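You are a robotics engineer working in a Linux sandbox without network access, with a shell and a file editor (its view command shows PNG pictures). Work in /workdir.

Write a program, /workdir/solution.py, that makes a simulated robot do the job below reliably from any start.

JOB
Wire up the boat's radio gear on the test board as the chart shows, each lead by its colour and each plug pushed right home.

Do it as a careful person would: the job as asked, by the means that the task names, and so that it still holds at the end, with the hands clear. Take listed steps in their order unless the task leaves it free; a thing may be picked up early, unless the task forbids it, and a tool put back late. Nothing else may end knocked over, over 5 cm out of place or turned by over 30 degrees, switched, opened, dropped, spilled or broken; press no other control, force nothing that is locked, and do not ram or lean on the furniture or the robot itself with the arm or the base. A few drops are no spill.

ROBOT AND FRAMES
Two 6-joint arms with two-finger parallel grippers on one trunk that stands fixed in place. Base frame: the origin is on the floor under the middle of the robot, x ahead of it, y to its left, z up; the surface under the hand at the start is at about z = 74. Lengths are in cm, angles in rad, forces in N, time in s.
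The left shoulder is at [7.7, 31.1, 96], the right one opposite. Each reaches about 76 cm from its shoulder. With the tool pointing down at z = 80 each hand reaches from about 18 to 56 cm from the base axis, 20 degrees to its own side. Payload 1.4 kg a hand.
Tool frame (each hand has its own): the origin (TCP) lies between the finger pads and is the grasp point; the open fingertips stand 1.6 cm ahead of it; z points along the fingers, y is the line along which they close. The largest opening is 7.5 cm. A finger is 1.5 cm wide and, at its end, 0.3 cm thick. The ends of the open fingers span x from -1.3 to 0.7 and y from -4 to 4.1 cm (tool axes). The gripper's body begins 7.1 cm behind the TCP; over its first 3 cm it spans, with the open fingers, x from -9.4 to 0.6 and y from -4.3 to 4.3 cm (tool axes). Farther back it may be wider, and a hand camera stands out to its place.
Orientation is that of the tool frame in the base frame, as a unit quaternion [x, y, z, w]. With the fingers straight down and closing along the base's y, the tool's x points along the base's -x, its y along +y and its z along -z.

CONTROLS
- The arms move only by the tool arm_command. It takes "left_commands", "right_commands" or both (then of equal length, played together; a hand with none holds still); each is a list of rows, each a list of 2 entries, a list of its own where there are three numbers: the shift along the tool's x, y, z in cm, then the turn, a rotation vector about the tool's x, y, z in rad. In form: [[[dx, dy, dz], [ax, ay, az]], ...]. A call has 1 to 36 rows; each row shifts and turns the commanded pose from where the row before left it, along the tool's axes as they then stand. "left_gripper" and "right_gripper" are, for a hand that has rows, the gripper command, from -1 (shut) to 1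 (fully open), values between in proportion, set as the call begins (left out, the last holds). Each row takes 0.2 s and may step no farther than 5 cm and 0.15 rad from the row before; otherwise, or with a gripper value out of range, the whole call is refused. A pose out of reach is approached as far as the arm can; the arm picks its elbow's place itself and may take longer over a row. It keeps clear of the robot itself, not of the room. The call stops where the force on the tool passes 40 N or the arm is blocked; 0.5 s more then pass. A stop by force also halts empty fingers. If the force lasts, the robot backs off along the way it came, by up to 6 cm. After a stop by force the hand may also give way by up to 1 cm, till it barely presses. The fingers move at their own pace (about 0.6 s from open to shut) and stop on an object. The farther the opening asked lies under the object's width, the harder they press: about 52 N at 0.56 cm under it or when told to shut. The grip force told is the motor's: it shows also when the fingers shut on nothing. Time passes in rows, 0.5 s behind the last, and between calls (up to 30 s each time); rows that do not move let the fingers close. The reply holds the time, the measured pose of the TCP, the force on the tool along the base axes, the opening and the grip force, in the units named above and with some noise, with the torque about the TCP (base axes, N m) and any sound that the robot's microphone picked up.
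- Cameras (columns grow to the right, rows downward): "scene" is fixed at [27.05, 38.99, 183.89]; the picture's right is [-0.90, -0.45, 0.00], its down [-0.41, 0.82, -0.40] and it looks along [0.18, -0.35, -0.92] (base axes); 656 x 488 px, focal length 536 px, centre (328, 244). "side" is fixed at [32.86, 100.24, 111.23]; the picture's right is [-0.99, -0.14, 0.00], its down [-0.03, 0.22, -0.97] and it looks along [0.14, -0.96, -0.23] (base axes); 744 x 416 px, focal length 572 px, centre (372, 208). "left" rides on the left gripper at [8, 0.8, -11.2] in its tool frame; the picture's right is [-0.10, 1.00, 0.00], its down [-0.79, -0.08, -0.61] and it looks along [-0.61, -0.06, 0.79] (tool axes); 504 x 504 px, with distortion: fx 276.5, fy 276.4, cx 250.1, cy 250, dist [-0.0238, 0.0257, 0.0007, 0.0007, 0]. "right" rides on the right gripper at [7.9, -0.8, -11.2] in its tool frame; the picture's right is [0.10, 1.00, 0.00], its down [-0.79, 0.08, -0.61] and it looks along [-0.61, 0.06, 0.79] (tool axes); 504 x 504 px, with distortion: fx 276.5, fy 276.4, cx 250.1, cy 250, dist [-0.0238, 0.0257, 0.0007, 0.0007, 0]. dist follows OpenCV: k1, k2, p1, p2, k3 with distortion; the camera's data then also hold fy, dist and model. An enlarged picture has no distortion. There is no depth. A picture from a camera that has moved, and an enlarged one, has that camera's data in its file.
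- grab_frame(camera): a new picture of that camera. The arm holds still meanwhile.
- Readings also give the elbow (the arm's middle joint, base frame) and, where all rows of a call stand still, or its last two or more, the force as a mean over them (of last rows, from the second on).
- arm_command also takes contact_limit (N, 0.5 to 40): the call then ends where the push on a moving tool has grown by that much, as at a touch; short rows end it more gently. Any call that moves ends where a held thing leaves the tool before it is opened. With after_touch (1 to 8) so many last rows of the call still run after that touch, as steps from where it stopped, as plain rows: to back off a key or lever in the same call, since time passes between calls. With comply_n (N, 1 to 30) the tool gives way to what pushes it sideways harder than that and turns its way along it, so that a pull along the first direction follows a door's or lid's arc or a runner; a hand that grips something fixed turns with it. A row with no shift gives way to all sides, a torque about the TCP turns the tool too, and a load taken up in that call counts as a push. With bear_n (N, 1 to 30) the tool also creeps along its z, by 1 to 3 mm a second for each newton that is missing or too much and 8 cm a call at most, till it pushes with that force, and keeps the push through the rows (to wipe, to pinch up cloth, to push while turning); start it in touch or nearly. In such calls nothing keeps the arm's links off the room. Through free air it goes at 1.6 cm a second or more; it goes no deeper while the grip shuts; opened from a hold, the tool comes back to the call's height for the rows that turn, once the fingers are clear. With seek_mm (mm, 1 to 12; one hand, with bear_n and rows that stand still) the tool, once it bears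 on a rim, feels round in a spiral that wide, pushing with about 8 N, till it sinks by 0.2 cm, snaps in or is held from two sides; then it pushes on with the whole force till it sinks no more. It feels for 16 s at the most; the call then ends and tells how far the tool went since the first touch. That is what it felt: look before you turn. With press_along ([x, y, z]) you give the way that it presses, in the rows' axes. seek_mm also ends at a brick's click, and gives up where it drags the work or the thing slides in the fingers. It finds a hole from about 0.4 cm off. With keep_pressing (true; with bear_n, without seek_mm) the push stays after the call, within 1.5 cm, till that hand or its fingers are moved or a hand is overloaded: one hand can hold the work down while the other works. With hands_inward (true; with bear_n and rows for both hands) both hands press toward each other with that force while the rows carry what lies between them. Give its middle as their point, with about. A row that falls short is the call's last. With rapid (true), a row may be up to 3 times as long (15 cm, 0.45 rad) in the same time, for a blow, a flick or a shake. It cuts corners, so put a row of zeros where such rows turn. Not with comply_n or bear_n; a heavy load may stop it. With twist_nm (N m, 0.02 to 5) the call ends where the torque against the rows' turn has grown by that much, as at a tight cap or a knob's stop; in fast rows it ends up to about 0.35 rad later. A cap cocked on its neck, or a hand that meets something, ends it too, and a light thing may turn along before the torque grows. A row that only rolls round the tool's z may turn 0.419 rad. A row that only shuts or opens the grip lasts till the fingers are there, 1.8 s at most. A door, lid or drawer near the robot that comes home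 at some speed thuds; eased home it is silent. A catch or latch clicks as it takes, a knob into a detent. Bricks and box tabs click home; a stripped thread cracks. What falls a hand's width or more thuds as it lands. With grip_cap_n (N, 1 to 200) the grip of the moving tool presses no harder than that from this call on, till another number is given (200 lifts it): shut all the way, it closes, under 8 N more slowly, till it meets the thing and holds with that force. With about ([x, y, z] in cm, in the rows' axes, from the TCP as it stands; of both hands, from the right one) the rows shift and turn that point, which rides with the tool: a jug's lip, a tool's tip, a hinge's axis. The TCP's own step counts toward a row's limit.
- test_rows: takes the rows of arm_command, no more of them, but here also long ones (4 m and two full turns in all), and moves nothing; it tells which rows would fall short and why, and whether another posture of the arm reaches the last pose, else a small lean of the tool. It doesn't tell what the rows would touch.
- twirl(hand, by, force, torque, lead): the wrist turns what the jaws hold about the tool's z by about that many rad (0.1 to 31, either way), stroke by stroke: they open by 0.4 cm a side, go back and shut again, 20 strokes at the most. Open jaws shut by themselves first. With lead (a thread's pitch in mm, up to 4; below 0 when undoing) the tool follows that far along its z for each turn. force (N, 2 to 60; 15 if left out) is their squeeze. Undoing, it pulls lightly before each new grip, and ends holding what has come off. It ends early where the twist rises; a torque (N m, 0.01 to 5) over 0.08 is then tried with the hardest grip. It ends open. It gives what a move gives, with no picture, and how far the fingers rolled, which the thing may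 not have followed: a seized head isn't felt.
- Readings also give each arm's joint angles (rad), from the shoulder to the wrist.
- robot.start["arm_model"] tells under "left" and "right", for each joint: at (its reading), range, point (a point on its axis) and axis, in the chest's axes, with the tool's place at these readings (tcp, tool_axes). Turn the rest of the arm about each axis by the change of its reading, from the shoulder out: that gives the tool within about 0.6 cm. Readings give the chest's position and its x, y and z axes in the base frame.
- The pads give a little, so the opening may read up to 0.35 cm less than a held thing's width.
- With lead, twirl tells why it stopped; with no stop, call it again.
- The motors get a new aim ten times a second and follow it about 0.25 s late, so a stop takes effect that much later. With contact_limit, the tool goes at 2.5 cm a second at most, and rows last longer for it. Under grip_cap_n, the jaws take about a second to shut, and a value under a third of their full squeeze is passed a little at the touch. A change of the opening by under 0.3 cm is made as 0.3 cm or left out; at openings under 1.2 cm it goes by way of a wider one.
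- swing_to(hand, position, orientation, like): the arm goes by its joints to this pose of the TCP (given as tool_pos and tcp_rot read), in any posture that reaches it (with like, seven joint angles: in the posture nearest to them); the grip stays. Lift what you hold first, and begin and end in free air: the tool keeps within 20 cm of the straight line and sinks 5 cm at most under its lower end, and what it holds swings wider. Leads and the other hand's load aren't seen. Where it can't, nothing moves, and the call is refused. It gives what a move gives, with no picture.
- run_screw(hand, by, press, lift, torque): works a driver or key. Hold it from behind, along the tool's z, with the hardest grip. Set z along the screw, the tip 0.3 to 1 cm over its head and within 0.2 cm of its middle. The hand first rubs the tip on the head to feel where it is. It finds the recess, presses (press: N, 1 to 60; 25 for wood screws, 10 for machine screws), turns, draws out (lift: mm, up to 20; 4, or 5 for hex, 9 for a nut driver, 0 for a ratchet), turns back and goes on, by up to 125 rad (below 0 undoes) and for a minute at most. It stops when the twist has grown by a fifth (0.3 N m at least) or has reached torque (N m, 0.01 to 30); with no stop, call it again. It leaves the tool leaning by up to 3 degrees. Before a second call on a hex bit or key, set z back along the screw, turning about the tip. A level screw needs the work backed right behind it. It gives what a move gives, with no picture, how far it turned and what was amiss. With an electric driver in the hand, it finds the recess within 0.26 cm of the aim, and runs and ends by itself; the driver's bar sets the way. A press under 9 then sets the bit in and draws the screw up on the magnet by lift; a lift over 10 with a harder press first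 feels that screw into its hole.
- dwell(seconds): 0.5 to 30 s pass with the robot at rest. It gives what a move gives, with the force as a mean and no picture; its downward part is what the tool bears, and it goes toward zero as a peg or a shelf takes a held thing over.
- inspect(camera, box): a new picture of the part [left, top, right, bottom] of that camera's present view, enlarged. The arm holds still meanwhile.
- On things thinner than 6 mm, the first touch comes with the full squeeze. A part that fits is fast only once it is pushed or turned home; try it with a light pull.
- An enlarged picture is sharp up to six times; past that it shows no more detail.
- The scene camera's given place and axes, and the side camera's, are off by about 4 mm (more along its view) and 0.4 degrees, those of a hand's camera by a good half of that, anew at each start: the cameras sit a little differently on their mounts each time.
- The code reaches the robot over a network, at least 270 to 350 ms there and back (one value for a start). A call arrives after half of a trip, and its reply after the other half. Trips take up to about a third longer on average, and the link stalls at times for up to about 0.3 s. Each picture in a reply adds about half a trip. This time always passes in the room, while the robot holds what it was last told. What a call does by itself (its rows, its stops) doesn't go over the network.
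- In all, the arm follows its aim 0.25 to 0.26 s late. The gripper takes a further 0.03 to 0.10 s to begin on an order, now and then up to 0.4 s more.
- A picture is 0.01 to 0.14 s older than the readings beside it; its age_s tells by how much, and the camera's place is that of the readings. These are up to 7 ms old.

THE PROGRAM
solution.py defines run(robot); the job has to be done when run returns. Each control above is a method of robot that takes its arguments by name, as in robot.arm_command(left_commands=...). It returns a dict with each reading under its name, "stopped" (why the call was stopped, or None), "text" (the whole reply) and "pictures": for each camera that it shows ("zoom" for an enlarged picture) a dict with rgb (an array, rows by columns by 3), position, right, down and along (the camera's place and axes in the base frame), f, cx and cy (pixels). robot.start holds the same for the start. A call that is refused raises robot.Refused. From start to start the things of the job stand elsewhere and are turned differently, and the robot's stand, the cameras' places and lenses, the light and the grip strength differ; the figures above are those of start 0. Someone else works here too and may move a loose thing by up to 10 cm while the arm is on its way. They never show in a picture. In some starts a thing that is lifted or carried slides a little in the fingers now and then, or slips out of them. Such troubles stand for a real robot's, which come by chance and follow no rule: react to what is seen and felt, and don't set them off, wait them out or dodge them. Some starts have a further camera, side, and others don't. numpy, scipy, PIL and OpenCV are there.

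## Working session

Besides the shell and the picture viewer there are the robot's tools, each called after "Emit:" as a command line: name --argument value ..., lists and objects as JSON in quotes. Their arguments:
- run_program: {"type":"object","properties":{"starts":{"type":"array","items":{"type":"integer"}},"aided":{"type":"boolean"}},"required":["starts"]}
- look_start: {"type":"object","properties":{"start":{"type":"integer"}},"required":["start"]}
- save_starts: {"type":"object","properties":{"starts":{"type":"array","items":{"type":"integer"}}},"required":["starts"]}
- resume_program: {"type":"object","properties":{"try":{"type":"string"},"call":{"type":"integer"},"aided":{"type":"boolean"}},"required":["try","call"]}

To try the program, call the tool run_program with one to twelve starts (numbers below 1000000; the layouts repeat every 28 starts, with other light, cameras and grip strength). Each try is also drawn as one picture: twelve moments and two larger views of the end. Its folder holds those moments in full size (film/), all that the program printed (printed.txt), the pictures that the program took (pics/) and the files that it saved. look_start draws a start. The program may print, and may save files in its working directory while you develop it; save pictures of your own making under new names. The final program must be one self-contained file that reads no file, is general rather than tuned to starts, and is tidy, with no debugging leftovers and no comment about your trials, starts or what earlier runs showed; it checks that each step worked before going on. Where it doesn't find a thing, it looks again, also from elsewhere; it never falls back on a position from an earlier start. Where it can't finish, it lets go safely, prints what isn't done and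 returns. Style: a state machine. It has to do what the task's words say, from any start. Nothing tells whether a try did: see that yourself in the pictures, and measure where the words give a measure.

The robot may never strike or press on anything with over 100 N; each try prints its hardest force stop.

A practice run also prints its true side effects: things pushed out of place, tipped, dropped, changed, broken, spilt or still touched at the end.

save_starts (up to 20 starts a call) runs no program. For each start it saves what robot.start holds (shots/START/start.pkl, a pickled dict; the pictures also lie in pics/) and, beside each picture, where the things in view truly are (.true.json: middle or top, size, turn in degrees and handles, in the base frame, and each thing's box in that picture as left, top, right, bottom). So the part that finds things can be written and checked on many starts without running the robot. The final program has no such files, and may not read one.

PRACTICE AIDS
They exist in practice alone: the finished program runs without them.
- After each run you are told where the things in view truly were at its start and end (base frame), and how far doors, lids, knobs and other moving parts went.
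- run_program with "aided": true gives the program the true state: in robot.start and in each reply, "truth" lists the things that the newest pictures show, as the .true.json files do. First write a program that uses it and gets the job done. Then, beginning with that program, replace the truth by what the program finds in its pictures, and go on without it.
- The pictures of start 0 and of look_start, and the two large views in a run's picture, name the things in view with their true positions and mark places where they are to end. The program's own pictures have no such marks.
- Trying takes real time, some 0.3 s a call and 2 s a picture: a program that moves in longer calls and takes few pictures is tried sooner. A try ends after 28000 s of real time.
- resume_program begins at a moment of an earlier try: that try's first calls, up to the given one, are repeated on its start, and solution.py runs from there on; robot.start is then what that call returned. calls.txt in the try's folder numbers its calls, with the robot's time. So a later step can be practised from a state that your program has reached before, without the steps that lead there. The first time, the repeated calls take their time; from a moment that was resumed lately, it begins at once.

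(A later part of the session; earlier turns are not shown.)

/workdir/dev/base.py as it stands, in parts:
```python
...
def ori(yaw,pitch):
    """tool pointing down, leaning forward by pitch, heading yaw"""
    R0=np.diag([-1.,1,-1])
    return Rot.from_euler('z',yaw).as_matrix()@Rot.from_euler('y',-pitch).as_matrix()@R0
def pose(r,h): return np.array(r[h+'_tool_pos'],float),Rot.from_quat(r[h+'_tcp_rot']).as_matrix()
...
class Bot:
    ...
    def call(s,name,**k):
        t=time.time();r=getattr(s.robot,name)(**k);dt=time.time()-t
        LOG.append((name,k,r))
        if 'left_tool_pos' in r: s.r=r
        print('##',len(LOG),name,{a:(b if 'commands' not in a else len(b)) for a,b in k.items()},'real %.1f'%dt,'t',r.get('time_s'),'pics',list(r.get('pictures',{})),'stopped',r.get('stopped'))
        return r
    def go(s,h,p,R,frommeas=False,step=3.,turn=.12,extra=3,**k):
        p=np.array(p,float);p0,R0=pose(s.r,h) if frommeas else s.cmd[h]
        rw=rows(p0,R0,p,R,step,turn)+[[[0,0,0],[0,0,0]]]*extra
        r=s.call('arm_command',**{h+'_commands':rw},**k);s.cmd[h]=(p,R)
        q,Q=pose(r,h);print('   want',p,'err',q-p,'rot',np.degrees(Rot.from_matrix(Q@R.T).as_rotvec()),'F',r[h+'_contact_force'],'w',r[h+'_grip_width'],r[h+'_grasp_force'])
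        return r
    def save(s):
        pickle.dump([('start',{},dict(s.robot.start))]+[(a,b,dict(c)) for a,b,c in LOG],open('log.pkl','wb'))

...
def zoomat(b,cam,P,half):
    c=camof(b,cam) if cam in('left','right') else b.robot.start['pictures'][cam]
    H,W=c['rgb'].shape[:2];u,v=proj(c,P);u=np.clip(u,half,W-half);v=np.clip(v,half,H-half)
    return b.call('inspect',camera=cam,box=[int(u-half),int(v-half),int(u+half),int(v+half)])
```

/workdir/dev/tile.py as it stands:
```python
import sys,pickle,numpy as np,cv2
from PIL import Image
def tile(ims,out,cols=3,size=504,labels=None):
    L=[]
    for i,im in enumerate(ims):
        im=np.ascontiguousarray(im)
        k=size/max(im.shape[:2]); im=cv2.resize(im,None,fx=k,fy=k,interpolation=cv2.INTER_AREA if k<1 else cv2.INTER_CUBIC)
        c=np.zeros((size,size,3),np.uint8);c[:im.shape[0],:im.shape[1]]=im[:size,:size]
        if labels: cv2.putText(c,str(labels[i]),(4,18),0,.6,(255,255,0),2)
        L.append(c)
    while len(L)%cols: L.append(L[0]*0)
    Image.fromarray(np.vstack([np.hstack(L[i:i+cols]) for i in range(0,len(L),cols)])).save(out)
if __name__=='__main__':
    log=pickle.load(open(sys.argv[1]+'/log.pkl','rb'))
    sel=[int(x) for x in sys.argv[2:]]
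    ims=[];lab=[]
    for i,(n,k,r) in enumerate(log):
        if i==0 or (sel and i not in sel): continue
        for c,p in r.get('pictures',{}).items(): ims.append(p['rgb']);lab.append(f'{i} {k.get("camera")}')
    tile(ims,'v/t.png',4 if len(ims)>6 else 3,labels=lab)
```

View /workdir/v/t.png

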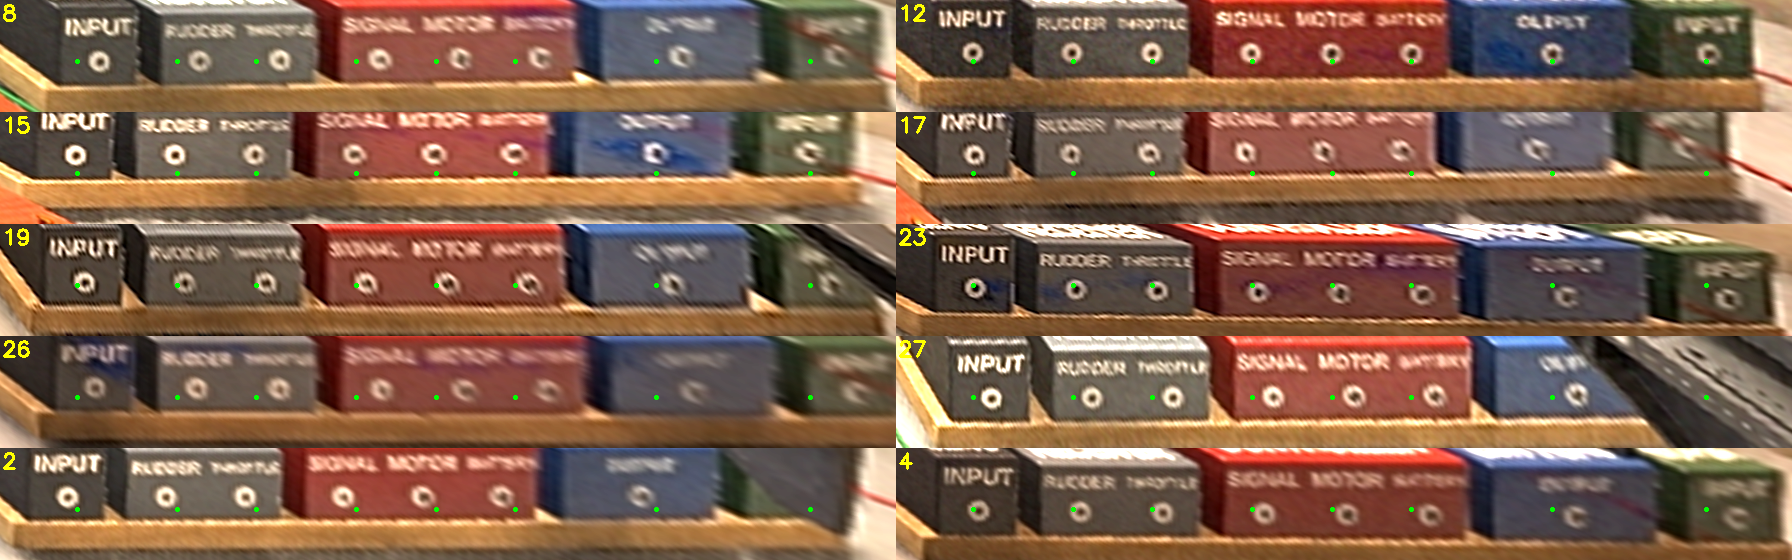

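```bash
cd /workdir
cat >> dev/base.py <<'E'
def settle(b,h,p,R,n=3,tol=.08):
    p=np.array(p,float)
    for i in range(n):
        q,Q=pose(b.r,h);e=p-q
        if np.linalg.norm(e)<tol: break
        cp,cR=b.cmd[h]
        b.go(h,cp+e,R@Q.T@cR,extra=3);q,Q=pose(b.r,h);print('      resid',q-p,np.degrees(Rot.from_matrix(Q@R.T).as_rotvec()))
E
cat dev/base.py > solution.py; cat >> solution.py <<'E'
def run(robot):
    b=Bot(robot);D=np.radians;h='right'
    c=np.array([55.9,-2.4,74]);a=D(7);n=np.array([np.cos(a),np.sin(a),0]);l=np.array([-np.sin(a),np.cos(a),0]);z=np.array([0,0,1.])
    B=lambda x,y,h:c+n*(x-5)+l*y+z*h
    P=np.array([35.1,-21.1,74.6]);ya=D(-96);d=np.array([np.cos(ya),np.sin(ya),0]);R=ori(ya,D(35))
    g=P-d*1.1+z*1.0
    b.go(h,g+z*7,R,right_gripper=-0.2);settle(b,h,g+z*7,R)
    b.call('grab_frame',camera=h);zoomat(b,h,P,50)
    b.go(h,b.cmd[h][0]-z*5,b.cmd[h][1]);settle(b,h,g+z*2,R)
    zoomat(b,h,P,50)
    b.go(h,b.cmd[h][0]-z*3.5,b.cmd[h][1],step=.3,contact_limit=4,extra=0);print(b.r['text'])
    b.call('dwell',seconds=.5);print(pose(b.r,h)[0],b.r[h+'_contact_force'])
    zoomat(b,h,P,50);zoomat(b,'scene',P,50);zoomat(b,'side',P,50)
    r=b.call('arm_command',right_commands=[[[0,0,0],[0,0,0]]],right_gripper=-1);print(pose(b.r,h)[0],b.r[h+'_contact_force'],b.r[h+'_grip_width'],b.r[h+'_grasp_force'])
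    zoomat(b,h,P,50)
    b.cmd[h]=pose(b.r,h)
    b.go(h,g+z*6,R)
    zoomat(b,h,pose(b.r,h)[0]+R[:,2]*1.2,50)
    R=ori(a,D(35));t=B(-8,-22.8,4.4)
    b.go(h,t+z*4,R);b.go(h,t,R);settle(b,h,t,R)
    b.call('grab_frame',camera=h)
    zoomat(b,h,pose(b.r,h)[0]+R[:,2]*1.2,42)
    zoomat(b,'side',t,35);zoomat(b,'scene',t,50)
    b.save()
E
```

```text
(no output)
```

Emit:
run_program --starts '[0]'

```text
start 0: the program ran to its end; ended at 35 s after 29 calls; force stops 0; side effects: none; picture: runs/005_start0/film.png
truly, at the start (base frame, cm): green lead middle [55.2, 24.0, 74.2]; green plug middle [37.0, 25.7, 74.6], turned 85.0 degrees; green plug middle [73.4, 22.2, 74.6], turned -96.0 degrees; blue lead middle [44.8, -0.6, 74.2]; blue plug middle [45.1, 17.7, 74.6], turned -1.0 degrees; blue plug middle [44.6, -18.9, 74.6], turned 179.0 degrees; yellow lead middle [37.0, -0.7, 74.2]; yellow plug middle [39.1, 19.8, 74.6], turned -6.0 degrees; yellow plug middle [35.1, -21.1, 74.6], turned 174.0 degrees; red lead middle [55.1, -35.0, 74.2]; red plug middle [37.4, -31.5, 74.6], turned 78.0 degrees; red plug middle [72.8, -38.7, 74.6], turned -102.0 degrees; scrap tray middle [38.5, 41.0, 75.4], turned -90.0 degrees; motor clamp middle [36.8, 57.0, 74.5], turned -95.0 degrees; thumb nut middle [42.3, 57.0, 74.8], turned 0.0 degrees; radio test board middle [55.9, -2.4, 80.3], turned -83.0 degrees
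truly, at the end (base frame, cm): green lead middle [55.2, 24.0, 74.2]; green plug middle [37.0, 25.7, 74.6], turned 85.0 degrees; green plug middle [73.4, 22.2, 74.6], turned -96.0 degrees; blue lead middle [44.8, -0.6, 74.2]; blue plug middle [45.1, 17.7, 74.6], turned -1.0 degrees; blue plug middle [44.6, -18.9, 74.6], turned 179.0 degrees; yellow lead middle [37.0, -0.7, 74.2]; yellow plug middle [39.1, 19.8, 74.6], turned -6.0 degrees; yellow plug middle [35.1, -21.1, 74.6], turned 174.0 degrees; red lead middle [55.1, -35.0, 74.2]; red plug middle [37.4, -31.5, 74.6], turned 78.0 degrees; red plug middle [72.8, -38.7, 74.6], turned -102.0 degrees; radio test board middle [55.9, -2.4, 80.3], turned -83.0 degrees; scrap tray middle [38.5, 41.0, 75.4], turned -90.0 degrees; motor clamp middle [36.8, 57.0, 74.5], turned -95.0 degrees; thumb nut middle [42.3, 57.0, 74.8], turned 0.0 degrees
onds': 0.5} real 0.4 t 16.4 pics [] stopped None
[ 34.21 -19.41  80.53] [-0.7, -0.2, 1.3]
## 14 inspect {'camera': 'right', 'box': [219, 116, 319, 216]} real 0.9 t None pics ['zoom'] stopped None
## 15 inspect {'camera': 'scene', 'box': [363, 153, 463, 253]} real 0.6 t None pics ['zoom'] stopped None
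## 16 inspect {'camera': 'side', 'box': [391, 197, 491, 297]} real 0.7 t None pics ['zoom'] stopped None
## 17 arm_command {'right_commands': 1, 'right_gripper': -1} real 0.6 t 19.4 pics [] stopped None
[ 34.18 -19.43  80.51] [-0.3, 0.0, 1.0] 0.0 39.7
## 18 inspect {'camera': 'right', 'box': [220, 116, 320, 216]} real 0.5 t None pics ['zoom'] stopped None
## 19 arm_command {'right_commands': 5} real 0.4 t 20.9 pics [] stopped None
   want [ 35.215 -20.006  81.6  ] err [-1.005  0.536 -1.1  ] rot [ 4.09   2.419 10.015] F [-0.3, 0.5, 0.9] w 0.0 40.3
## 20 inspect {'camera': 'right', 'box': [200, 176, 300, 276]} real 0.6 t None pics ['zoom'] stopped None
## 21 arm_command {'right_commands': 18} real 1.6 t 26.0 pics [] stopped None
   want [ 45.776 -26.614  82.4  ] err [-0.476  2.064 -2.49 ] rot [3.623 2.583 8.548] F [-1.9, 0.5, 0.5] w 0.0 40.2
## 22 arm_command {'right_commands': 5} real 1.0 t 27.8 pics [] stopped None
   want [ 45.776 -26.614  78.4  ] err [ 0.104  2.204 -1.93 ] rot [3.594 2.471 8.652] F [1.2, -0.6, 0.1] w 0.0 40.3
## 23 arm_command {'right_commands': 5} real 0.6 t 29.7 pics [] stopped None
   want [ 45.671 -28.819  80.33 ] err [-0.471  2.689 -3.88 ] rot [ 4.131  4.914 10.898] F [1.6, 0.5, -1.3] w 0.0 39.8
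      resid [-0.576  0.484 -1.95 ] [0.404 2.405 2.313]
## 24 arm_command {'right_commands': 4} real 0.6 t 31.4 pics [] stopped None
   want [ 46.247 -29.303  82.28 ] err [-0.027  2.633 -3.76 ] rot [ 4.067  4.113 10.989] F [1.2, 0.1, -1.2] w 0.0 40.1
      resid [ 0.444 -0.056  0.12 ] [ 0.264 -0.692 -0.076]
## 25 arm_command {'right_commands': 4} real 0.8 t 33.1 pics [] stopped None
   want [ 45.802 -29.247  82.16 ] err [ 0.308  2.557 -3.66 ] rot [ 4.397  3.561 10.876] F [3.3, 0.6, -1.0] w 0.0 40.4
      resid [ 0.334 -0.076  0.1  ] [ 0.258 -0.583 -0.074]
## 26 grab_frame {'camera': 'right'} real 0.7 t None pics ['right'] stopped None
## 27 inspect {'camera': 'right', 'box': [209, 183, 293, 267]} real 0.7 t None pics ['zoom'] stopped None
## 28 inspect {'camera': 'side', 'box': [360, 187, 430, 257]} real 0.7 t None pics ['zoom'] stopped None
## 29 inspect {'camera': 'scene', 'box': [332, 108, 432, 208]} real 0.7 t None pics ['zoom'] stopped None
```

```bash
cd /workdir && head -42 runs/005_start0/printed.txt | cut -c1-200; python3 dev/tile.py runs/005_start0 5 6 14 15 16 26 28 29
```

```text
## 1 arm_command {'right_commands': 18, 'right_gripper': -0.2} real 1.3 t 3.5 pics [] stopped None
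   want [ 35.215 -20.006  82.6  ] err [-0.355  1.276  2.17 ] rot [ 4.264  2.753 11.098] F [-1.0, 0.1, 0.5] w 2.99 0.1
## 2 arm_command {'right_commands': 5} real 0.4 t 4.6 pics [] stopped None
   want [ 35.57  -21.282  80.43 ] err [-0.61   2.442  4.34 ] rot [ 8.419  5.041 21.585] F [-0.9, -0.5, 0.3] w 2.99 0.0
      resid [-0.255  1.166  2.17 ] [ 4.184  2.303 10.472]
## 3 arm_command {'right_commands': 5} real 0.4 t 5.7 pics [] stopped None
   want [ 35.825 -22.448  78.26 ] err [-0.815  3.528  6.51 ] rot [12.549  7.433 31.934] F [-0.9, 0.6, 0.5] w 2.99 0.1
      resid [-0.205  1.086  2.17 ] [ 4.087  2.362 10.373]
## 4 arm_command {'right_commands': 5} real 0.9 t 6.7 pics [] stopped None
   want [ 36.03  -23.534  76.09 ] err [-0.96   4.484  8.64 ] rot [16.66   9.694 42.075] F [-0.4, 0.0, 1.6] w 2.99 0.1
      resid [-0.145  0.956  2.13 ] [ 4.105  2.286 10.138]
## 5 grab_frame {'camera': 'right'} real 0.8 t None pics ['right'] stopped None
## 6 inspect {'camera': 'right', 'box': [210, 68, 310, 168]} real 0.7 t None pics ['zoom'] stopped None
## 7 arm_command {'right_commands': 5} real 0.5 t 9.1 pics [] stopped None
   want [ 36.03  -23.534  71.09 ] err [-1.45   4.294 11.16 ] rot [16.603 10.66  42.024] F [0.2, 0.4, 1.8] w 2.99 0.0
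## 8 arm_command {'right_commands': 5} real 0.4 t 10.1 pics [] stopped None
   want [ 36.665 -24.3    66.44 ] err [-1.935  5.13  15.67 ] rot [20.174 13.029 52.387] F [0.3, 0.1, 0.7] w 2.99 0.1
      resid [-0.485  0.836  4.51 ] [ 4.019  2.549 10.144]
## 9 arm_command {'right_commands': 5} real 0.4 t 11.2 pics [] stopped None
   want [ 37.15  -25.136  61.93 ] err [-2.37   5.966 20.14 ] rot [24.174 15.629 62.526] F [-0.4, -0.5, 1.3] w 2.99 0.0
      resid [-0.435  0.836  4.47 ] [ 4.019  2.549 10.144]
## 10 arm_command {'right_commands': 5} real 0.7 t 12.3 pics [] stopped None
   want [ 37.585 -25.972  57.46 ] err [-2.835  6.772 24.54 ] rot [28.088 18.054 72.67 ] F [0.3, 0.6, 1.4] w 2.99 0.0
      resid [-0.465  0.806  4.4  ] [ 4.031  2.367 10.113]
## 11 inspect {'camera': 'right', 'box': [212, 98, 312, 198]} real 0.6 t None pics ['zoom'] stopped None
## 12 arm_command {'right_commands': 12, 'contact_limit': 4} real 0.9 t 15.1 pics [] stopped None
   want [ 37.585 -25.972  53.96 ] err [-3.365  6.562 26.58 ] rot [28.207 18.07  72.646] F [0.7, -0.6, 1.7] w 2.99 0.0
time_s: 15.1
left_tool_pos: [26.57, 46.16, 97.71]
left_tcp_rot: [-0.006, 1.0, 0.003, -0.009]
left_contact_force: [0.5, -1.1, 0.3]
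left_ft_torque: [0.01, -0.02, -0.02]
left_grip_width: 7.5
left_grasp_force: 0.0
left_joint angles: [-0.567, 0.108, 0.0, 1.726, 1.319, 1.587, -0.555]
left_elbow: [10.09, 32.6, 122.19]
right_tool_pos: [34.22, -19.41, 80.54]
right_tcp_rot: [0.652, 0.71, -0.197, 0.181]
right_contact_force: [0.7, -0.6, 1.7]
right_ft_torque: [0.0, 0.04, 0.01]
right_grip_width: 2.99
right_grasp_force: 0.0
```

View /workdir/v/t.png

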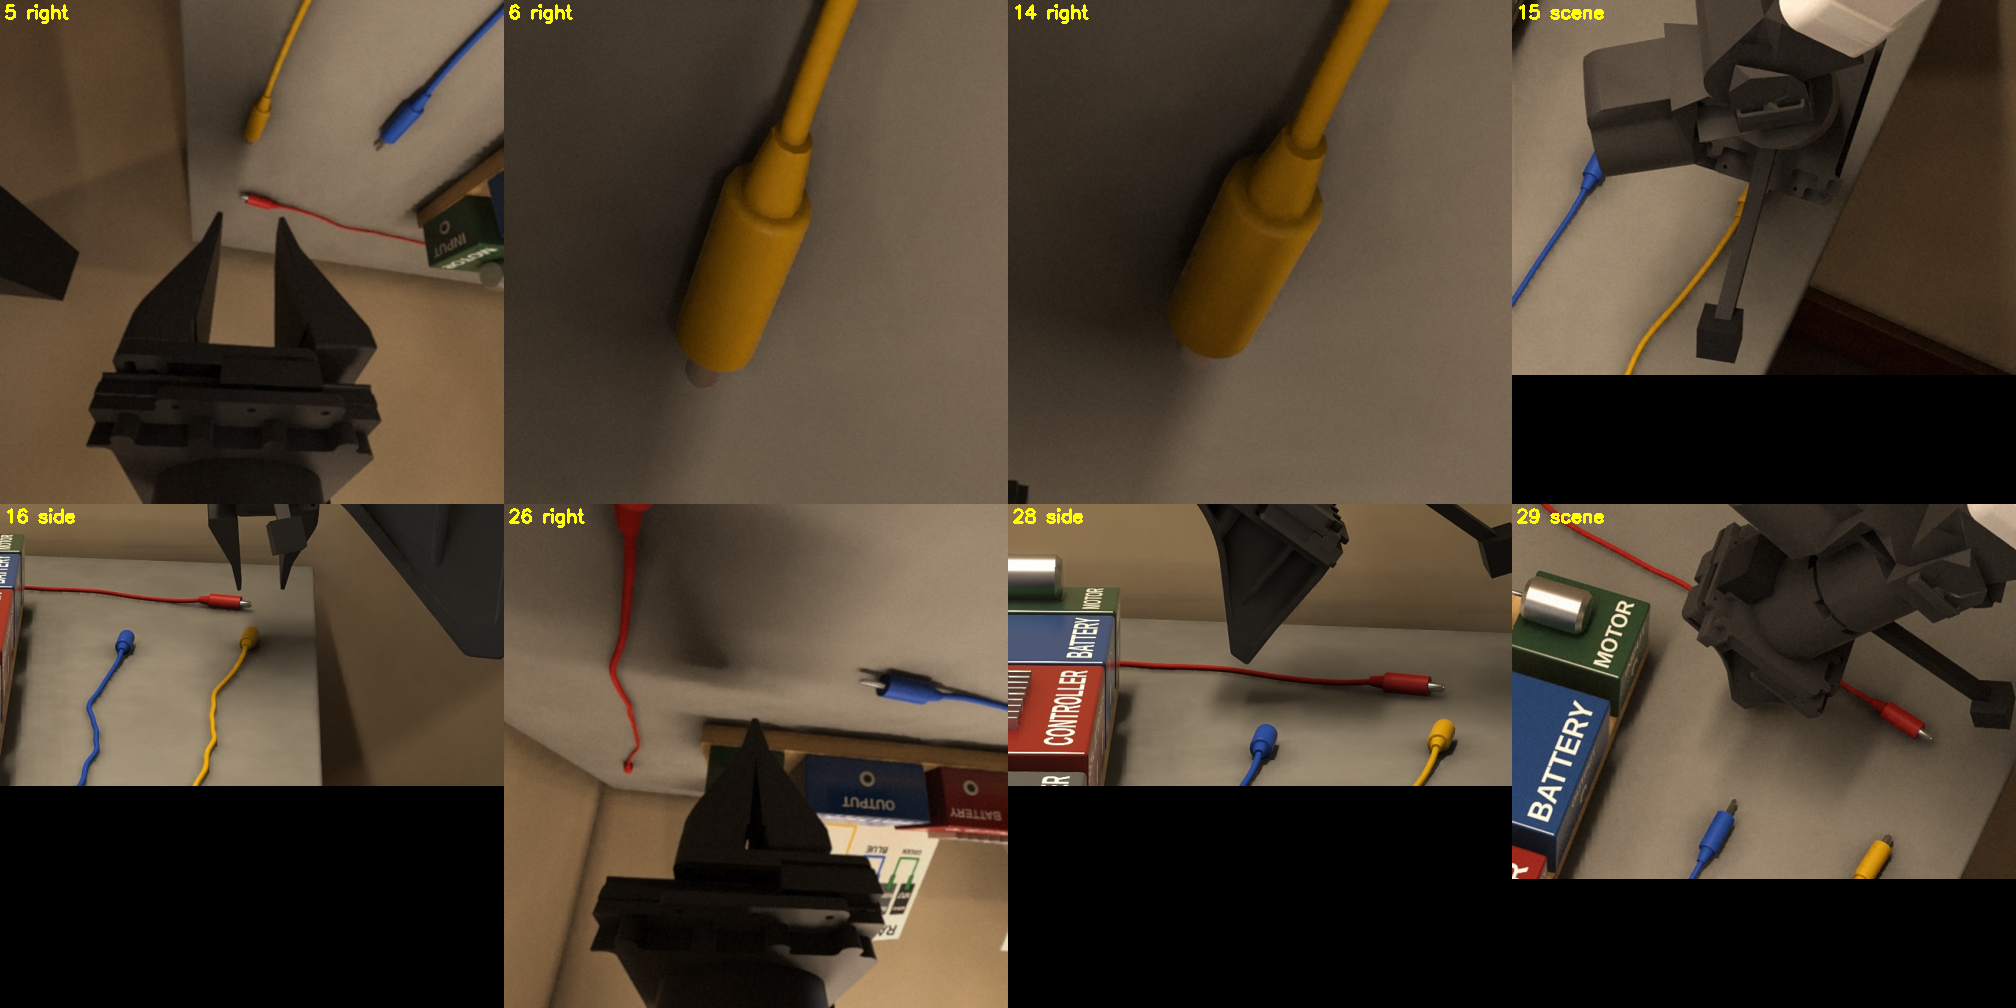

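```bash
cd /workdir && cat > dev/ik.py <<'E'
import numpy as np
from scipy.spatial.transform import Rotation as Rot
LO=np.array([-2.583,-1.536,0.035,-1.536,0.035,-2.059]);HI=np.array([3.019,2.059,3.054,1.536,3.107,2.059])
def ori(yaw,pitch):
    return Rot.from_euler('z',yaw).as_matrix()@Rot.from_euler('y',-pitch).as_matrix()@np.diag([-1.,1,-1])
def ik(h,p,R):
    s=1 if h=='left' else -1
    W=p-4.4*R[:,0]-16.63*R[:,2]-[6,30*s,96]
    b=np.arctan2(W[1],W[0]);er=np.array([np.cos(b),np.sin(b),0]);el=np.array([-er[1],er[0],0])
    z=R[:,2];lat=z@el;u=(z-lat*el)/np.sqrt(1-lat**2)
    J=W-7.4*u;r=J@er-2;hh=J[2];d=np.hypot(r,hh);L1,L2=26.4,25.224
    c=(d*d-L1*L1-L2*L2)/(2*L1*L2)
    if abs(c)>1: return None
    e=np.arccos(c);q2=np.arctan2(r,hh)-np.arctan2(L2*np.sin(e),L1+L2*c);q3=e+np.arctan2(6,24.5)
    q4=np.arctan2(u@er,u[2])+np.arctan2(3.94,7.4)*0-q2-q3
    x0=np.cross(el,u)
    q6=np.arctan2(np.cross(x0,R[:,0])@z,x0@R[:,0])
    return np.array([-s*b,q2,q3,q4,np.arccos(s*-lat*-1),-s*q6]),d
E
cat > /tmp/a.py <<'E'
import sys,pickle;sys.path.insert(0,'dev')
from ik import *
np.set_printoptions(precision=3,suppress=True,linewidth=200)
for run in('005','004'):
  log=pickle.load(open(f'runs/{run}_start0/log.pkl','rb'))
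  for i,(n,k,r) in enumerate(log):
    for h in('left','right'):
      if h+'_commands' in k and (run=='004' or i in(1,2,10,12,19,21,25)):
        print(i,h,np.array(r[h+'_joint angles'])[[0,1,3,4,5,6]],ik(h,np.array(r[h+'_tool_pos']),Rot.from_quat(r[h+'_tcp_rot']).as_matrix()),r['text'].split('chest pos')[0].split('right_elbow')[1][25:].replace('\n','|'))
E
python3 /tmp/a.py
```

```text
1 right [0.503 0.428 1.862 1.126 2.04  2.033] (array([ 0.502,  0.428,  1.861, -5.155,  1.102,  2.035]), np.float64(35.5929890961836)) |right hand out of reach, approached as far as the arm can: row 14 (row 14: joint 6 at its end (1 is at the shoulder); short by 0.5 cm and 0.07 rad)|right joints allow a turn about the tool's z of: [0.0, -4.189]|
2 right [0.499 0.428 1.862 1.126 2.042 2.044] (array([ 0.499,  0.427,  1.862, -5.157,  1.1  ,  2.045]), np.float64(35.562114999225216)) |right hand out of reach, approached as far as the arm can: row 1 (row 1: joint 6 at its end (1 is at the shoulder); short by 1.1 cm and 0.105 rad)|right joints allow a turn about the tool's z of: [0.0, -4.189]|
10 right [0.492 0.473 1.92  1.026 2.044 2.046] (array([ 0.493,  0.472,  1.922, -5.259,  1.098,  2.046]), np.float64(34.4247764933736)) |right hand out of reach, approached as far as the arm can: row 1 (row 1: joint 6 at its end (1 is at the shoulder); short by 2.1 cm and 0.087 rad)|right joints allow a turn about the tool's z of: [0.0, -4.189]|
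12 right [0.494 0.487 1.969 0.963 2.042 2.047] (array([ 0.494,  0.487,  1.969, -5.32 ,  1.1  ,  2.047]), np.float64(33.516174334757594)) ight hand out of reach, approached as far as the arm can: row 7 (row 7: joint 6 at its end (1 is at the shoulder); short by 0.4 cm and 0.017 rad)|right joints allow a turn about the tool's z of: [0.0, -4.189]|
19 right [0.492 0.487 1.97  0.962 2.042 2.047] (array([ 0.493,  0.487,  1.971, -5.322,  1.099,  2.047]), np.float64(33.47248806151526)) right hand out of reach, approached as far as the arm can: row 1 (row 1: joint 6 at its end (1 is at the shoulder); short by 0.6 cm and 0.087 rad)|right joints allow a turn about the tool's z of: [0.0, -4.189]|
21 right [ 0.084  0.414  2.176 -0.01   1.41  -0.12 ] (array([ 0.084,  0.414,  2.176, -0.011,  1.731, -0.119]), np.float64(29.281435149348574)) ight joints allow a turn about the tool's z of: [2.269, -1.92]|
25 right [ 0.075  0.449  2.225 -0.154  1.543 -0.035] (array([ 0.074,  0.449,  2.226, -0.154,  1.601, -0.036]), np.float64(28.220801751924263)) right joints allow a turn about the tool's z of: [2.094, -2.094]|
1 right [0.833 0.101 1.995 0.346 2.087 0.529] (array([0.832, 0.101, 1.995, 0.346, 1.057, 0.528]), np.float64(33.01351746584178)) ght joints allow a turn about the tool's z of: [1.571, -2.618]|
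7 right [ 0.284 -0.103  2.641 -0.332  1.712  0.105] (array([ 0.285, -0.102,  2.64 , -0.33 ,  1.429,  0.104]), np.float64(18.741219678270102)) ight joints allow a turn about the tool's z of: [1.92, -2.269]|
13 right [0.286 0.454 1.735 0.595 1.681 0.25 ] (array([0.286, 0.455, 1.733, 0.597, 1.462, 0.25 ]), np.float64(37.90470200845192)) right joints allow a turn about the tool's z of: [1.745, -2.443]|
16 right [0.15  0.318 1.669 1.182 1.587 0.155] (array([ 0.151,  0.317,  1.669, -5.103,  1.554,  0.156]), np.float64(39.001058453278944)) ight joints allow a turn about the tool's z of: [1.92, -2.269]|
17 left [ 0.74   0.054  2.423 -0.066  2.229  0.581] (array([ 0.739,  0.054,  2.423, -0.066,  0.913,  0.581]), np.float64(23.844736145233384)) eft joints allow a turn about the tool's z of: [2.793, -1.396]|
23 left [0.007 0.19  1.775 1.164 1.585 0.01 ] (array([0.006, 0.19 , 1.775, 1.164, 1.559, 0.012]), np.float64(37.15589953592237)) eft joints allow a turn about the tool's z of: [2.094, -2.094]|
26 left [ 0.15   0.079  1.911  1.154  1.581 -1.401] (array([ 0.151,  0.079,  1.911, -5.129,  1.56 , -1.4  ]), np.float64(34.648920235127434)) eft joints allow a turn about the tool's z of: [0.524, -3.665]|
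28 left [ 0.15   0.079  1.911  1.154  1.581 -1.401] (array([ 0.151,  0.078,  1.911, -5.129,  1.56 , -1.399]), np.float64(34.63595952606507)) left joints allow a turn about the tool's z of: [0.524, -3.665]|
```

```bash
cd /workdir && sed -i 's/q4=np.arctan2(u@er,u\[2\])+np.arctan2(3.94,7.4)\*0-q2-q3/q4=np.arctan2(u@er,u[2])%(2*np.pi)-q2-q3/; s/np.arccos(s\*-lat\*-1)/np.arccos(-s*lat)/' dev/ik.py && cat > /tmp/a.py <<'E'
import sys,pickle;sys.path.insert(0,'dev')
from ik import *
D=np.radians
def ok(h,p,R):
    r=ik(h,np.array(p,float),R)
    return r is not None and r[1]<50.5 and (r[0]>LO+.08).all() and (r[0]<HI-.08).all()
for pitch in(35,0):
  print('pitch',pitch,'left arm yaw ranges (right is mirror)')
  for x in(28,34,40,46,52,58,64,70):
    s=f'x={x} '
    for y in(50,40,30,20,10,0,-10,-20):
        g=[a for a in range(-180,180,3) if all(ok('left',[x,y,z],ori(D(a),D(pitch))) for z in(75.6,82))]
        runs=[];
        for a in g:
            if runs and a-runs[-1][1]==3: runs[-1][1]=a
            else: runs.append([a,a])
        s+=f'| y={y}:'+','.join(f'{a}..{b}' for a,b in runs).ljust(12)
    print(s)
E
python3 /tmp/a.py
```

```text
pitch 35 left arm yaw ranges (right is mirror)
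x=28 | y=50:-54..138    | y=40:-69..120    | y=30:-93..-18,18..93| y=20:-120..69    | y=10:-138..54    | y=0:-153..45    | y=-10:-162..39    | y=-20:-135..3     
x=34 | y=50:-63..135    | y=40:-78..117    | y=30:-96..96     | y=20:-117..78    | y=10:-135..63    | y=0:-147..54    | y=-10:-153..42    | y=-20:-114..-6    
x=40 | y=50:-69..129    | y=40:-84..114    | y=30:-99..99     | y=20:-114..84    | y=10:-129..69    | y=0:-141..60    | y=-10:-129..30    | y=-20:-84..-27    
x=46 | y=50:-75..126    | y=40:-87..114    | y=30:-99..99     | y=20:-114..87    | y=10:-126..75    | y=0:-129..54    | y=-10:-102..12    | y=-20:            
x=52 | y=50:-69..114    | y=40:-90..114    | y=30:-102..102   | y=20:-114..90    | y=10:-114..69    | y=0:-99..33     | y=-10:-66..-18    | y=-20:            
x=58 | y=50:-42..84     | y=40:-66..87     | y=30:-81..81     | y=20:-87..66     | y=10:-84..42     | y=0:-63..3      | y=-10:            | y=-20:            
x=64 | y=50:0..39       | y=40:-33..54     | y=30:-48..48     | y=20:-54..33     | y=10:-39..0      | y=0:            | y=-10:            | y=-20:            
x=70 | y=50:            | y=40:            | y=30:            | y=20:            | y=10:            | y=0:            | y=-10:            | y=-20:            
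pitch 0 left arm yaw ranges (right is mirror)
x=28 | y=50:-78..162    | y=40:-96..147    | y=30:-123..123   | y=20:-147..96    | y=10:-162..78    | y=0:-171..63    | y=-10:-177..57    | y=-20:            
x=34 | y=50:-84..153    | y=40:-99..138    | y=30:-120..120   | y=20:-138..99    | y=10:-153..84    | y=0:-165..72    | y=-10:-171..-111,0..63| y=-20:            
x=40 | y=50:-87..147    | y=40:-102..135   | y=30:-120..120   | y=20:-135..102   | y=10:-147..87    | y=0:-159..75    | y=-10:-165..-156,57..66| y=-20:            
x=46 | y=50:-90..144    | y=40:-102..132   | y=30:-117..117   | y=20:-132..102   | y=10:-144..90    | y=0:-153..-111,36..81| y=-10:            | y=-20:            
x=52 | y=50:-93..-54,99..141| y=40:-105..129   | y=30:-117..117   | y=20:-129..105   | y=10:-141..-99,54..93| y=0:            | y=-10:            | y=-20:            
x=58 | y=50:            | y=40:-105..-102,123..126| y=30:-117..-102,102..117| y=20:-126..-123,102..105| y=10:            | y=0:            | y=-10:            | y=-20:            
x=64 | y=50:            | y=40:            | y=30:            | y=20:            | y=10:            | y=0:            | y=-10:            | y=-20:            
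x=70 | y=50:            | y=40:            | y=30:            | y=20:            | y=10:            | y=0:            | y=-10:            | y=-20:            
```

```bash
cd /workdir
cat dev/base.py > solution.py; cat >> solution.py <<'E'
def run(robot):
    b=Bot(robot);D=np.radians;h='right'
    c=np.array([52.9,-14.7,74]);a=D(4);n=np.array([np.cos(a),np.sin(a),0]);l=np.array([-np.sin(a),np.cos(a),0]);z=np.array([0,0,1.])
    B=lambda x,y,h:c+n*(x-5)+l*y+z*h
    b.go('left',[26,45,100],ori(0,0))
    P=np.array([34.9,-40.7,74.6]);ya=D(-94);d=np.array([np.cos(ya),np.sin(ya),0]);R=ori(ya,D(35))
    g=P-d*1.1+z*1.0
    b.go(h,g+z*7,R,right_gripper=-0.2);settle(b,h,g+z*7,R)
    b.call('grab_frame',camera=h);zoomat(b,h,P,50)
    b.go(h,b.cmd[h][0]-z*5,b.cmd[h][1]);settle(b,h,g+z*2,R)
    zoomat(b,h,P,50)
    b.go(h,b.cmd[h][0]-z*3.5,b.cmd[h][1],step=.3,contact_limit=4,extra=0);print(b.r['text'].split('right_elbow')[1])
    b.call('dwell',seconds=.5);print(pose(b.r,h)[0],b.r[h+'_contact_force'])
    zoomat(b,h,P,50);zoomat(b,'scene',P,50);zoomat(b,'side',P,50)
    r=b.call('arm_command',right_commands=[[[0,0,0],[0,0,0]]],right_gripper=-1);print(pose(b.r,h)[0],b.r[h+'_contact_force'],b.r[h+'_grip_width'],b.r[h+'_grasp_force'])
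    zoomat(b,h,P,50)
    b.cmd[h]=pose(b.r,h)
    b.go(h,g+z*6,R)
    zoomat(b,h,pose(b.r,h)[0]+R[:,2]*1.2,50)
    R=ori(a,D(35));t=B(-7,-22.8,4.4)
    b.go(h,t+z*4,R);b.go(h,t,R);settle(b,h,t,R)
    b.call('grab_frame',camera=h)
    zoomat(b,h,pose(b.r,h)[0]+R[:,2]*1.2,42)
    zoomat(b,'side',t,35);zoomat(b,'scene',t,50)
    b.save()
E
```

```text
(no output)
```

Emit:
run_program --starts '[23]'

```text
start 23: the program ran to its end; ended at 44 s after 29 calls; force stops 0; side effects: rg yellow b is still touched; picture: runs/006_start23/film.png
truly, at the start (base frame, cm): green lead middle [54.6, 15.6, 74.2]; green plug middle [36.3, 16.3, 74.6], turned 88.0 degrees; green plug middle [72.9, 14.9, 74.6], turned -92.0 degrees; blue lead middle [42.2, -17.3, 74.2]; blue plug middle [43.0, 1.0, 74.6], turned -2.0 degrees; blue plug middle [41.4, -35.6, 74.6], turned 178.0 degrees; yellow lead middle [36.4, -20.2, 74.2]; yellow plug middle [38.0, 0.4, 74.6], turned -4.0 degrees; yellow plug middle [34.9, -40.7, 74.6], turned 176.0 degrees; red lead middle [52.9, -44.6, 74.2]; red plug middle [34.9, -46.5, 74.6], turned 96.0 degrees; red plug middle [70.9, -42.9, 74.6], turned -84.0 degrees; radio test board middle [52.9, -14.7, 80.2], turned -86.0 degrees; scrap tray middle [38.5, 26.0, 75.4], turned -90.0 degrees
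truly, at the end (base frame, cm): green lead middle [54.6, 15.6, 74.2]; green plug middle [36.3, 16.3, 74.6], turned 88.0 degrees; green plug middle [72.9, 14.9, 74.6], turned -92.0 degrees; blue lead middle [42.2, -17.3, 74.2]; blue plug middle [43.0, 1.0, 74.6], turned -2.0 degrees; blue plug middle [41.4, -35.6, 74.6], turned 178.0 degrees; yellow lead middle [35.8, -24.0, 74.8]; yellow plug middle [37.3, -4.0, 74.6], turned -6.0 degrees; yellow plug middle [43.9, -38.1, 77.4], turned -85.0 degrees; red lead middle [52.9, -44.6, 74.2]; red plug middle [34.9, -46.5, 74.6], turned 96.0 degrees; red plug middle [70.9, -42.9, 74.6], turned -84.0 degrees; radio test board middle [52.9, -14.7, 80.2], turned -86.0 degrees; motor clamp middle [36.8, 42.0, 74.5], turned -95.0 degrees; new motor middle [39.4, 54.2, 75.1], turned -86.0 degrees; thumb nut middle [42.3, 42.0, 74.8], turned 0.0 degrees
[[1.0, 0.0, 0.0001], [0.0, 1.0, -0.0001], [-0.0001, 0.0001, 1.0]]
stopped in row 10 (right hand): the force on the tool changed by as much as was asked; the commanded pose now lies on the row's line, as far along as the tool got
## 14 dwell {'seconds': 0.5} real 0.7 t 26.4 pics [] stopped None
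[ 35.12 -39.64  75.75] [-0.1, 0.9, 1.6]
## 15 inspect {'camera': 'right', 'box': [197, 178, 297, 278]} real 0.5 t None pics ['zoom'] stopped None
## 16 inspect {'camera': 'scene', 'box': [484, 240, 584, 340]} real 0.6 t None pics ['zoom'] stopped None
## 17 inspect {'camera': 'side', 'box': [364, 186, 464, 286]} real 0.6 t None pics ['zoom'] stopped None
## 18 arm_command {'right_commands': 1, 'right_gripper': -1} real 0.9 t 29.2 pics [] stopped None
[ 35.07 -39.62  75.75] [0.0, 0.1, -0.7] 1.07 50.1
## 19 inspect {'camera': 'right', 'box': [198, 178, 298, 278]} real 0.7 t None pics ['zoom'] stopped None
## 20 arm_command {'right_commands': 5} real 1.8 t 31.6 pics [] stopped None
   want [ 34.977 -39.603  81.6  ] err [-0.367  0.053 -0.79 ] rot [0.026 0.705 0.039] F [1.1, -0.4, -1.0] w 1.07 50.3
## 21 inspect {'camera': 'right', 'box': [200, 178, 300, 278]} real 0.9 t None pics ['zoom'] stopped None
## 22 arm_command {'right_commands': 18} real 4.7 t 36.6 pics [] stopped None
   want [ 42.52  -38.282  82.4  ] err [-0.04  -0.068  0.34 ] rot [-0.759 -0.809 -1.123] F [-2.0, 1.0, 0.7] w 1.07 49.8
## 23 arm_command {'right_commands': 5} real 2.0 t 38.5 pics [] stopped None
   want [ 42.52  -38.282  78.4  ] err [ 0.29  -0.148  0.72 ] rot [-0.584 -0.549 -0.946] F [0.1, -0.3, 0.7] w 1.07 50.0
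## 24 arm_command {'right_commands': 4} real 1.5 t 40.1 pics [] stopped None
   want [ 42.229 -38.133  77.68 ] err [ 0.441 -0.147  0.82 ] rot [-0.564 -0.46  -1.214] F [0.7, 0.5, 1.3] w 1.07 50.2
      resid [0.15  0.002 0.1  ] [ 0.022  0.088 -0.269]
## 25 arm_command {'right_commands': 4} real 1.4 t 41.8 pics [] stopped None
   want [ 42.079 -38.135  77.58 ] err [ 0.451 -0.155  0.83 ] rot [-0.927 -0.428 -1.001] F [0.3, 0.7, 1.2] w 1.07 50.0
      resid [ 0.01  -0.008  0.01 ] [-0.368  0.04   0.212]
## 26 grab_frame {'camera': 'right'} real 0.9 t None pics ['right'] stopped None
## 27 inspect {'camera': 'right', 'box': [208, 186, 292, 270]} real 0.9 t None pics ['zoom'] stopped None
## 28 inspect {'camera': 'side', 'box': [356, 191, 426, 261]} real 0.8 t None pics ['zoom'] stopped None
## 29 inspect {'camera': 'scene', 'box': [435, 215, 535, 315]} real 1.0 t None pics ['zoom'] stopped None
```

```bash
cd /workdir && grep -A1 -E "^## ([2-9]|1[0-3]) arm" runs/006_start23/printed.txt | cut -c1-150; grep resid runs/006_start23/printed.txt; python3 dev/tile.py runs/006_start23 7 12 15 19 26 27 28 29
```

```text
## 2 arm_command {'right_commands': 18, 'right_gripper': -0.2} real 1.6 t 8.6 pics [] stopped None
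   want [ 34.977 -39.603  82.6  ] err [0.273 0.443 0.62 ] rot [ 1.014 -0.372  1.047] F [-0.1, -0.2, 1.5] w 3.04 0.1
## 3 arm_command {'right_commands': 4} real 0.8 t 10.3 pics [] stopped None
   want [ 34.703 -40.045  81.98 ] err [0.417 0.405 0.68 ] rot [ 1.083 -0.617  1.046] F [0.5, -1.2, 1.3] w 3.04 0.0
--
## 4 arm_command {'right_commands': 4} real 0.6 t 12.0 pics [] stopped None
   want [ 34.56  -40.008  81.92 ] err [0.36  0.368 0.6  ] rot [ 0.985 -0.621  0.709] F [-0.8, 0.4, 1.6] w 3.04 0.0
--
## 5 arm_command {'right_commands': 4} real 0.6 t 13.7 pics [] stopped None
   want [ 34.617 -39.971  82.   ] err [0.283 0.321 0.51 ] rot [ 0.887 -0.621  0.375] F [0.0, 0.5, 0.2] w 3.04 0.1
--
## 8 arm_command {'right_commands': 5} real 0.7 t 16.6 pics [] stopped None
   want [ 34.617 -39.971  77.   ] err [0.253 0.321 0.54 ] rot [ 0.919 -0.443  0.405] F [-0.1, 0.4, 0.6] w 3.04 0.0
## 9 arm_command {'right_commands': 4} real 0.7 t 18.2 pics [] stopped None
   want [ 34.724 -39.923  77.06 ] err [0.316 0.263 0.49 ] rot [ 0.733 -0.672  0.15 ] F [0.9, -0.5, 1.5] w 3.04 0.2
--
## 10 arm_command {'right_commands': 4} real 0.6 t 19.9 pics [] stopped None
   want [ 34.66  -39.866  77.11 ] err [0.36  0.206 0.43 ] rot [ 0.549 -0.903 -0.112] F [0.5, -0.2, 1.7] w 3.04 0.1
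--
## 11 arm_command {'right_commands': 4} real 0.8 t 21.6 pics [] stopped None
   want [ 34.617 -39.809  77.17 ] err [0.383 0.149 0.36 ] rot [ 0.366 -1.133 -0.374] F [-0.1, 0.5, 0.0] w 3.04 0.1
--
## 13 arm_command {'right_commands': 12, 'contact_limit': 4} real 1.1 t 25.0 pics [] stopped stopped in row 10 (right hand): the force on the tool cha
   want [ 34.617 -39.809  73.67 ] err [0.503 0.169 2.08 ] rot [ 0.461 -1.343 -0.222] F [0.0, 1.3, 3.8] w 3.04 0.4
      resid [ 0.143 -0.037  0.06 ] [ 0.071 -0.245 -0.003]
      resid [-0.057 -0.037 -0.08 ] [-0.1   -0.003 -0.333]
      resid [-0.077 -0.047 -0.09 ] [-0.1   -0.003 -0.333]
      resid [ 0.063 -0.057 -0.05 ] [-0.185 -0.232 -0.259]
      resid [ 0.043 -0.057 -0.06 ] [-0.185 -0.232 -0.259]
      resid [ 0.023 -0.057 -0.07 ] [-0.185 -0.232 -0.259]
      resid [0.15  0.002 0.1  ] [ 0.022  0.088 -0.269]
      resid [ 0.01  -0.008  0.01 ] [-0.368  0.04   0.212]
```

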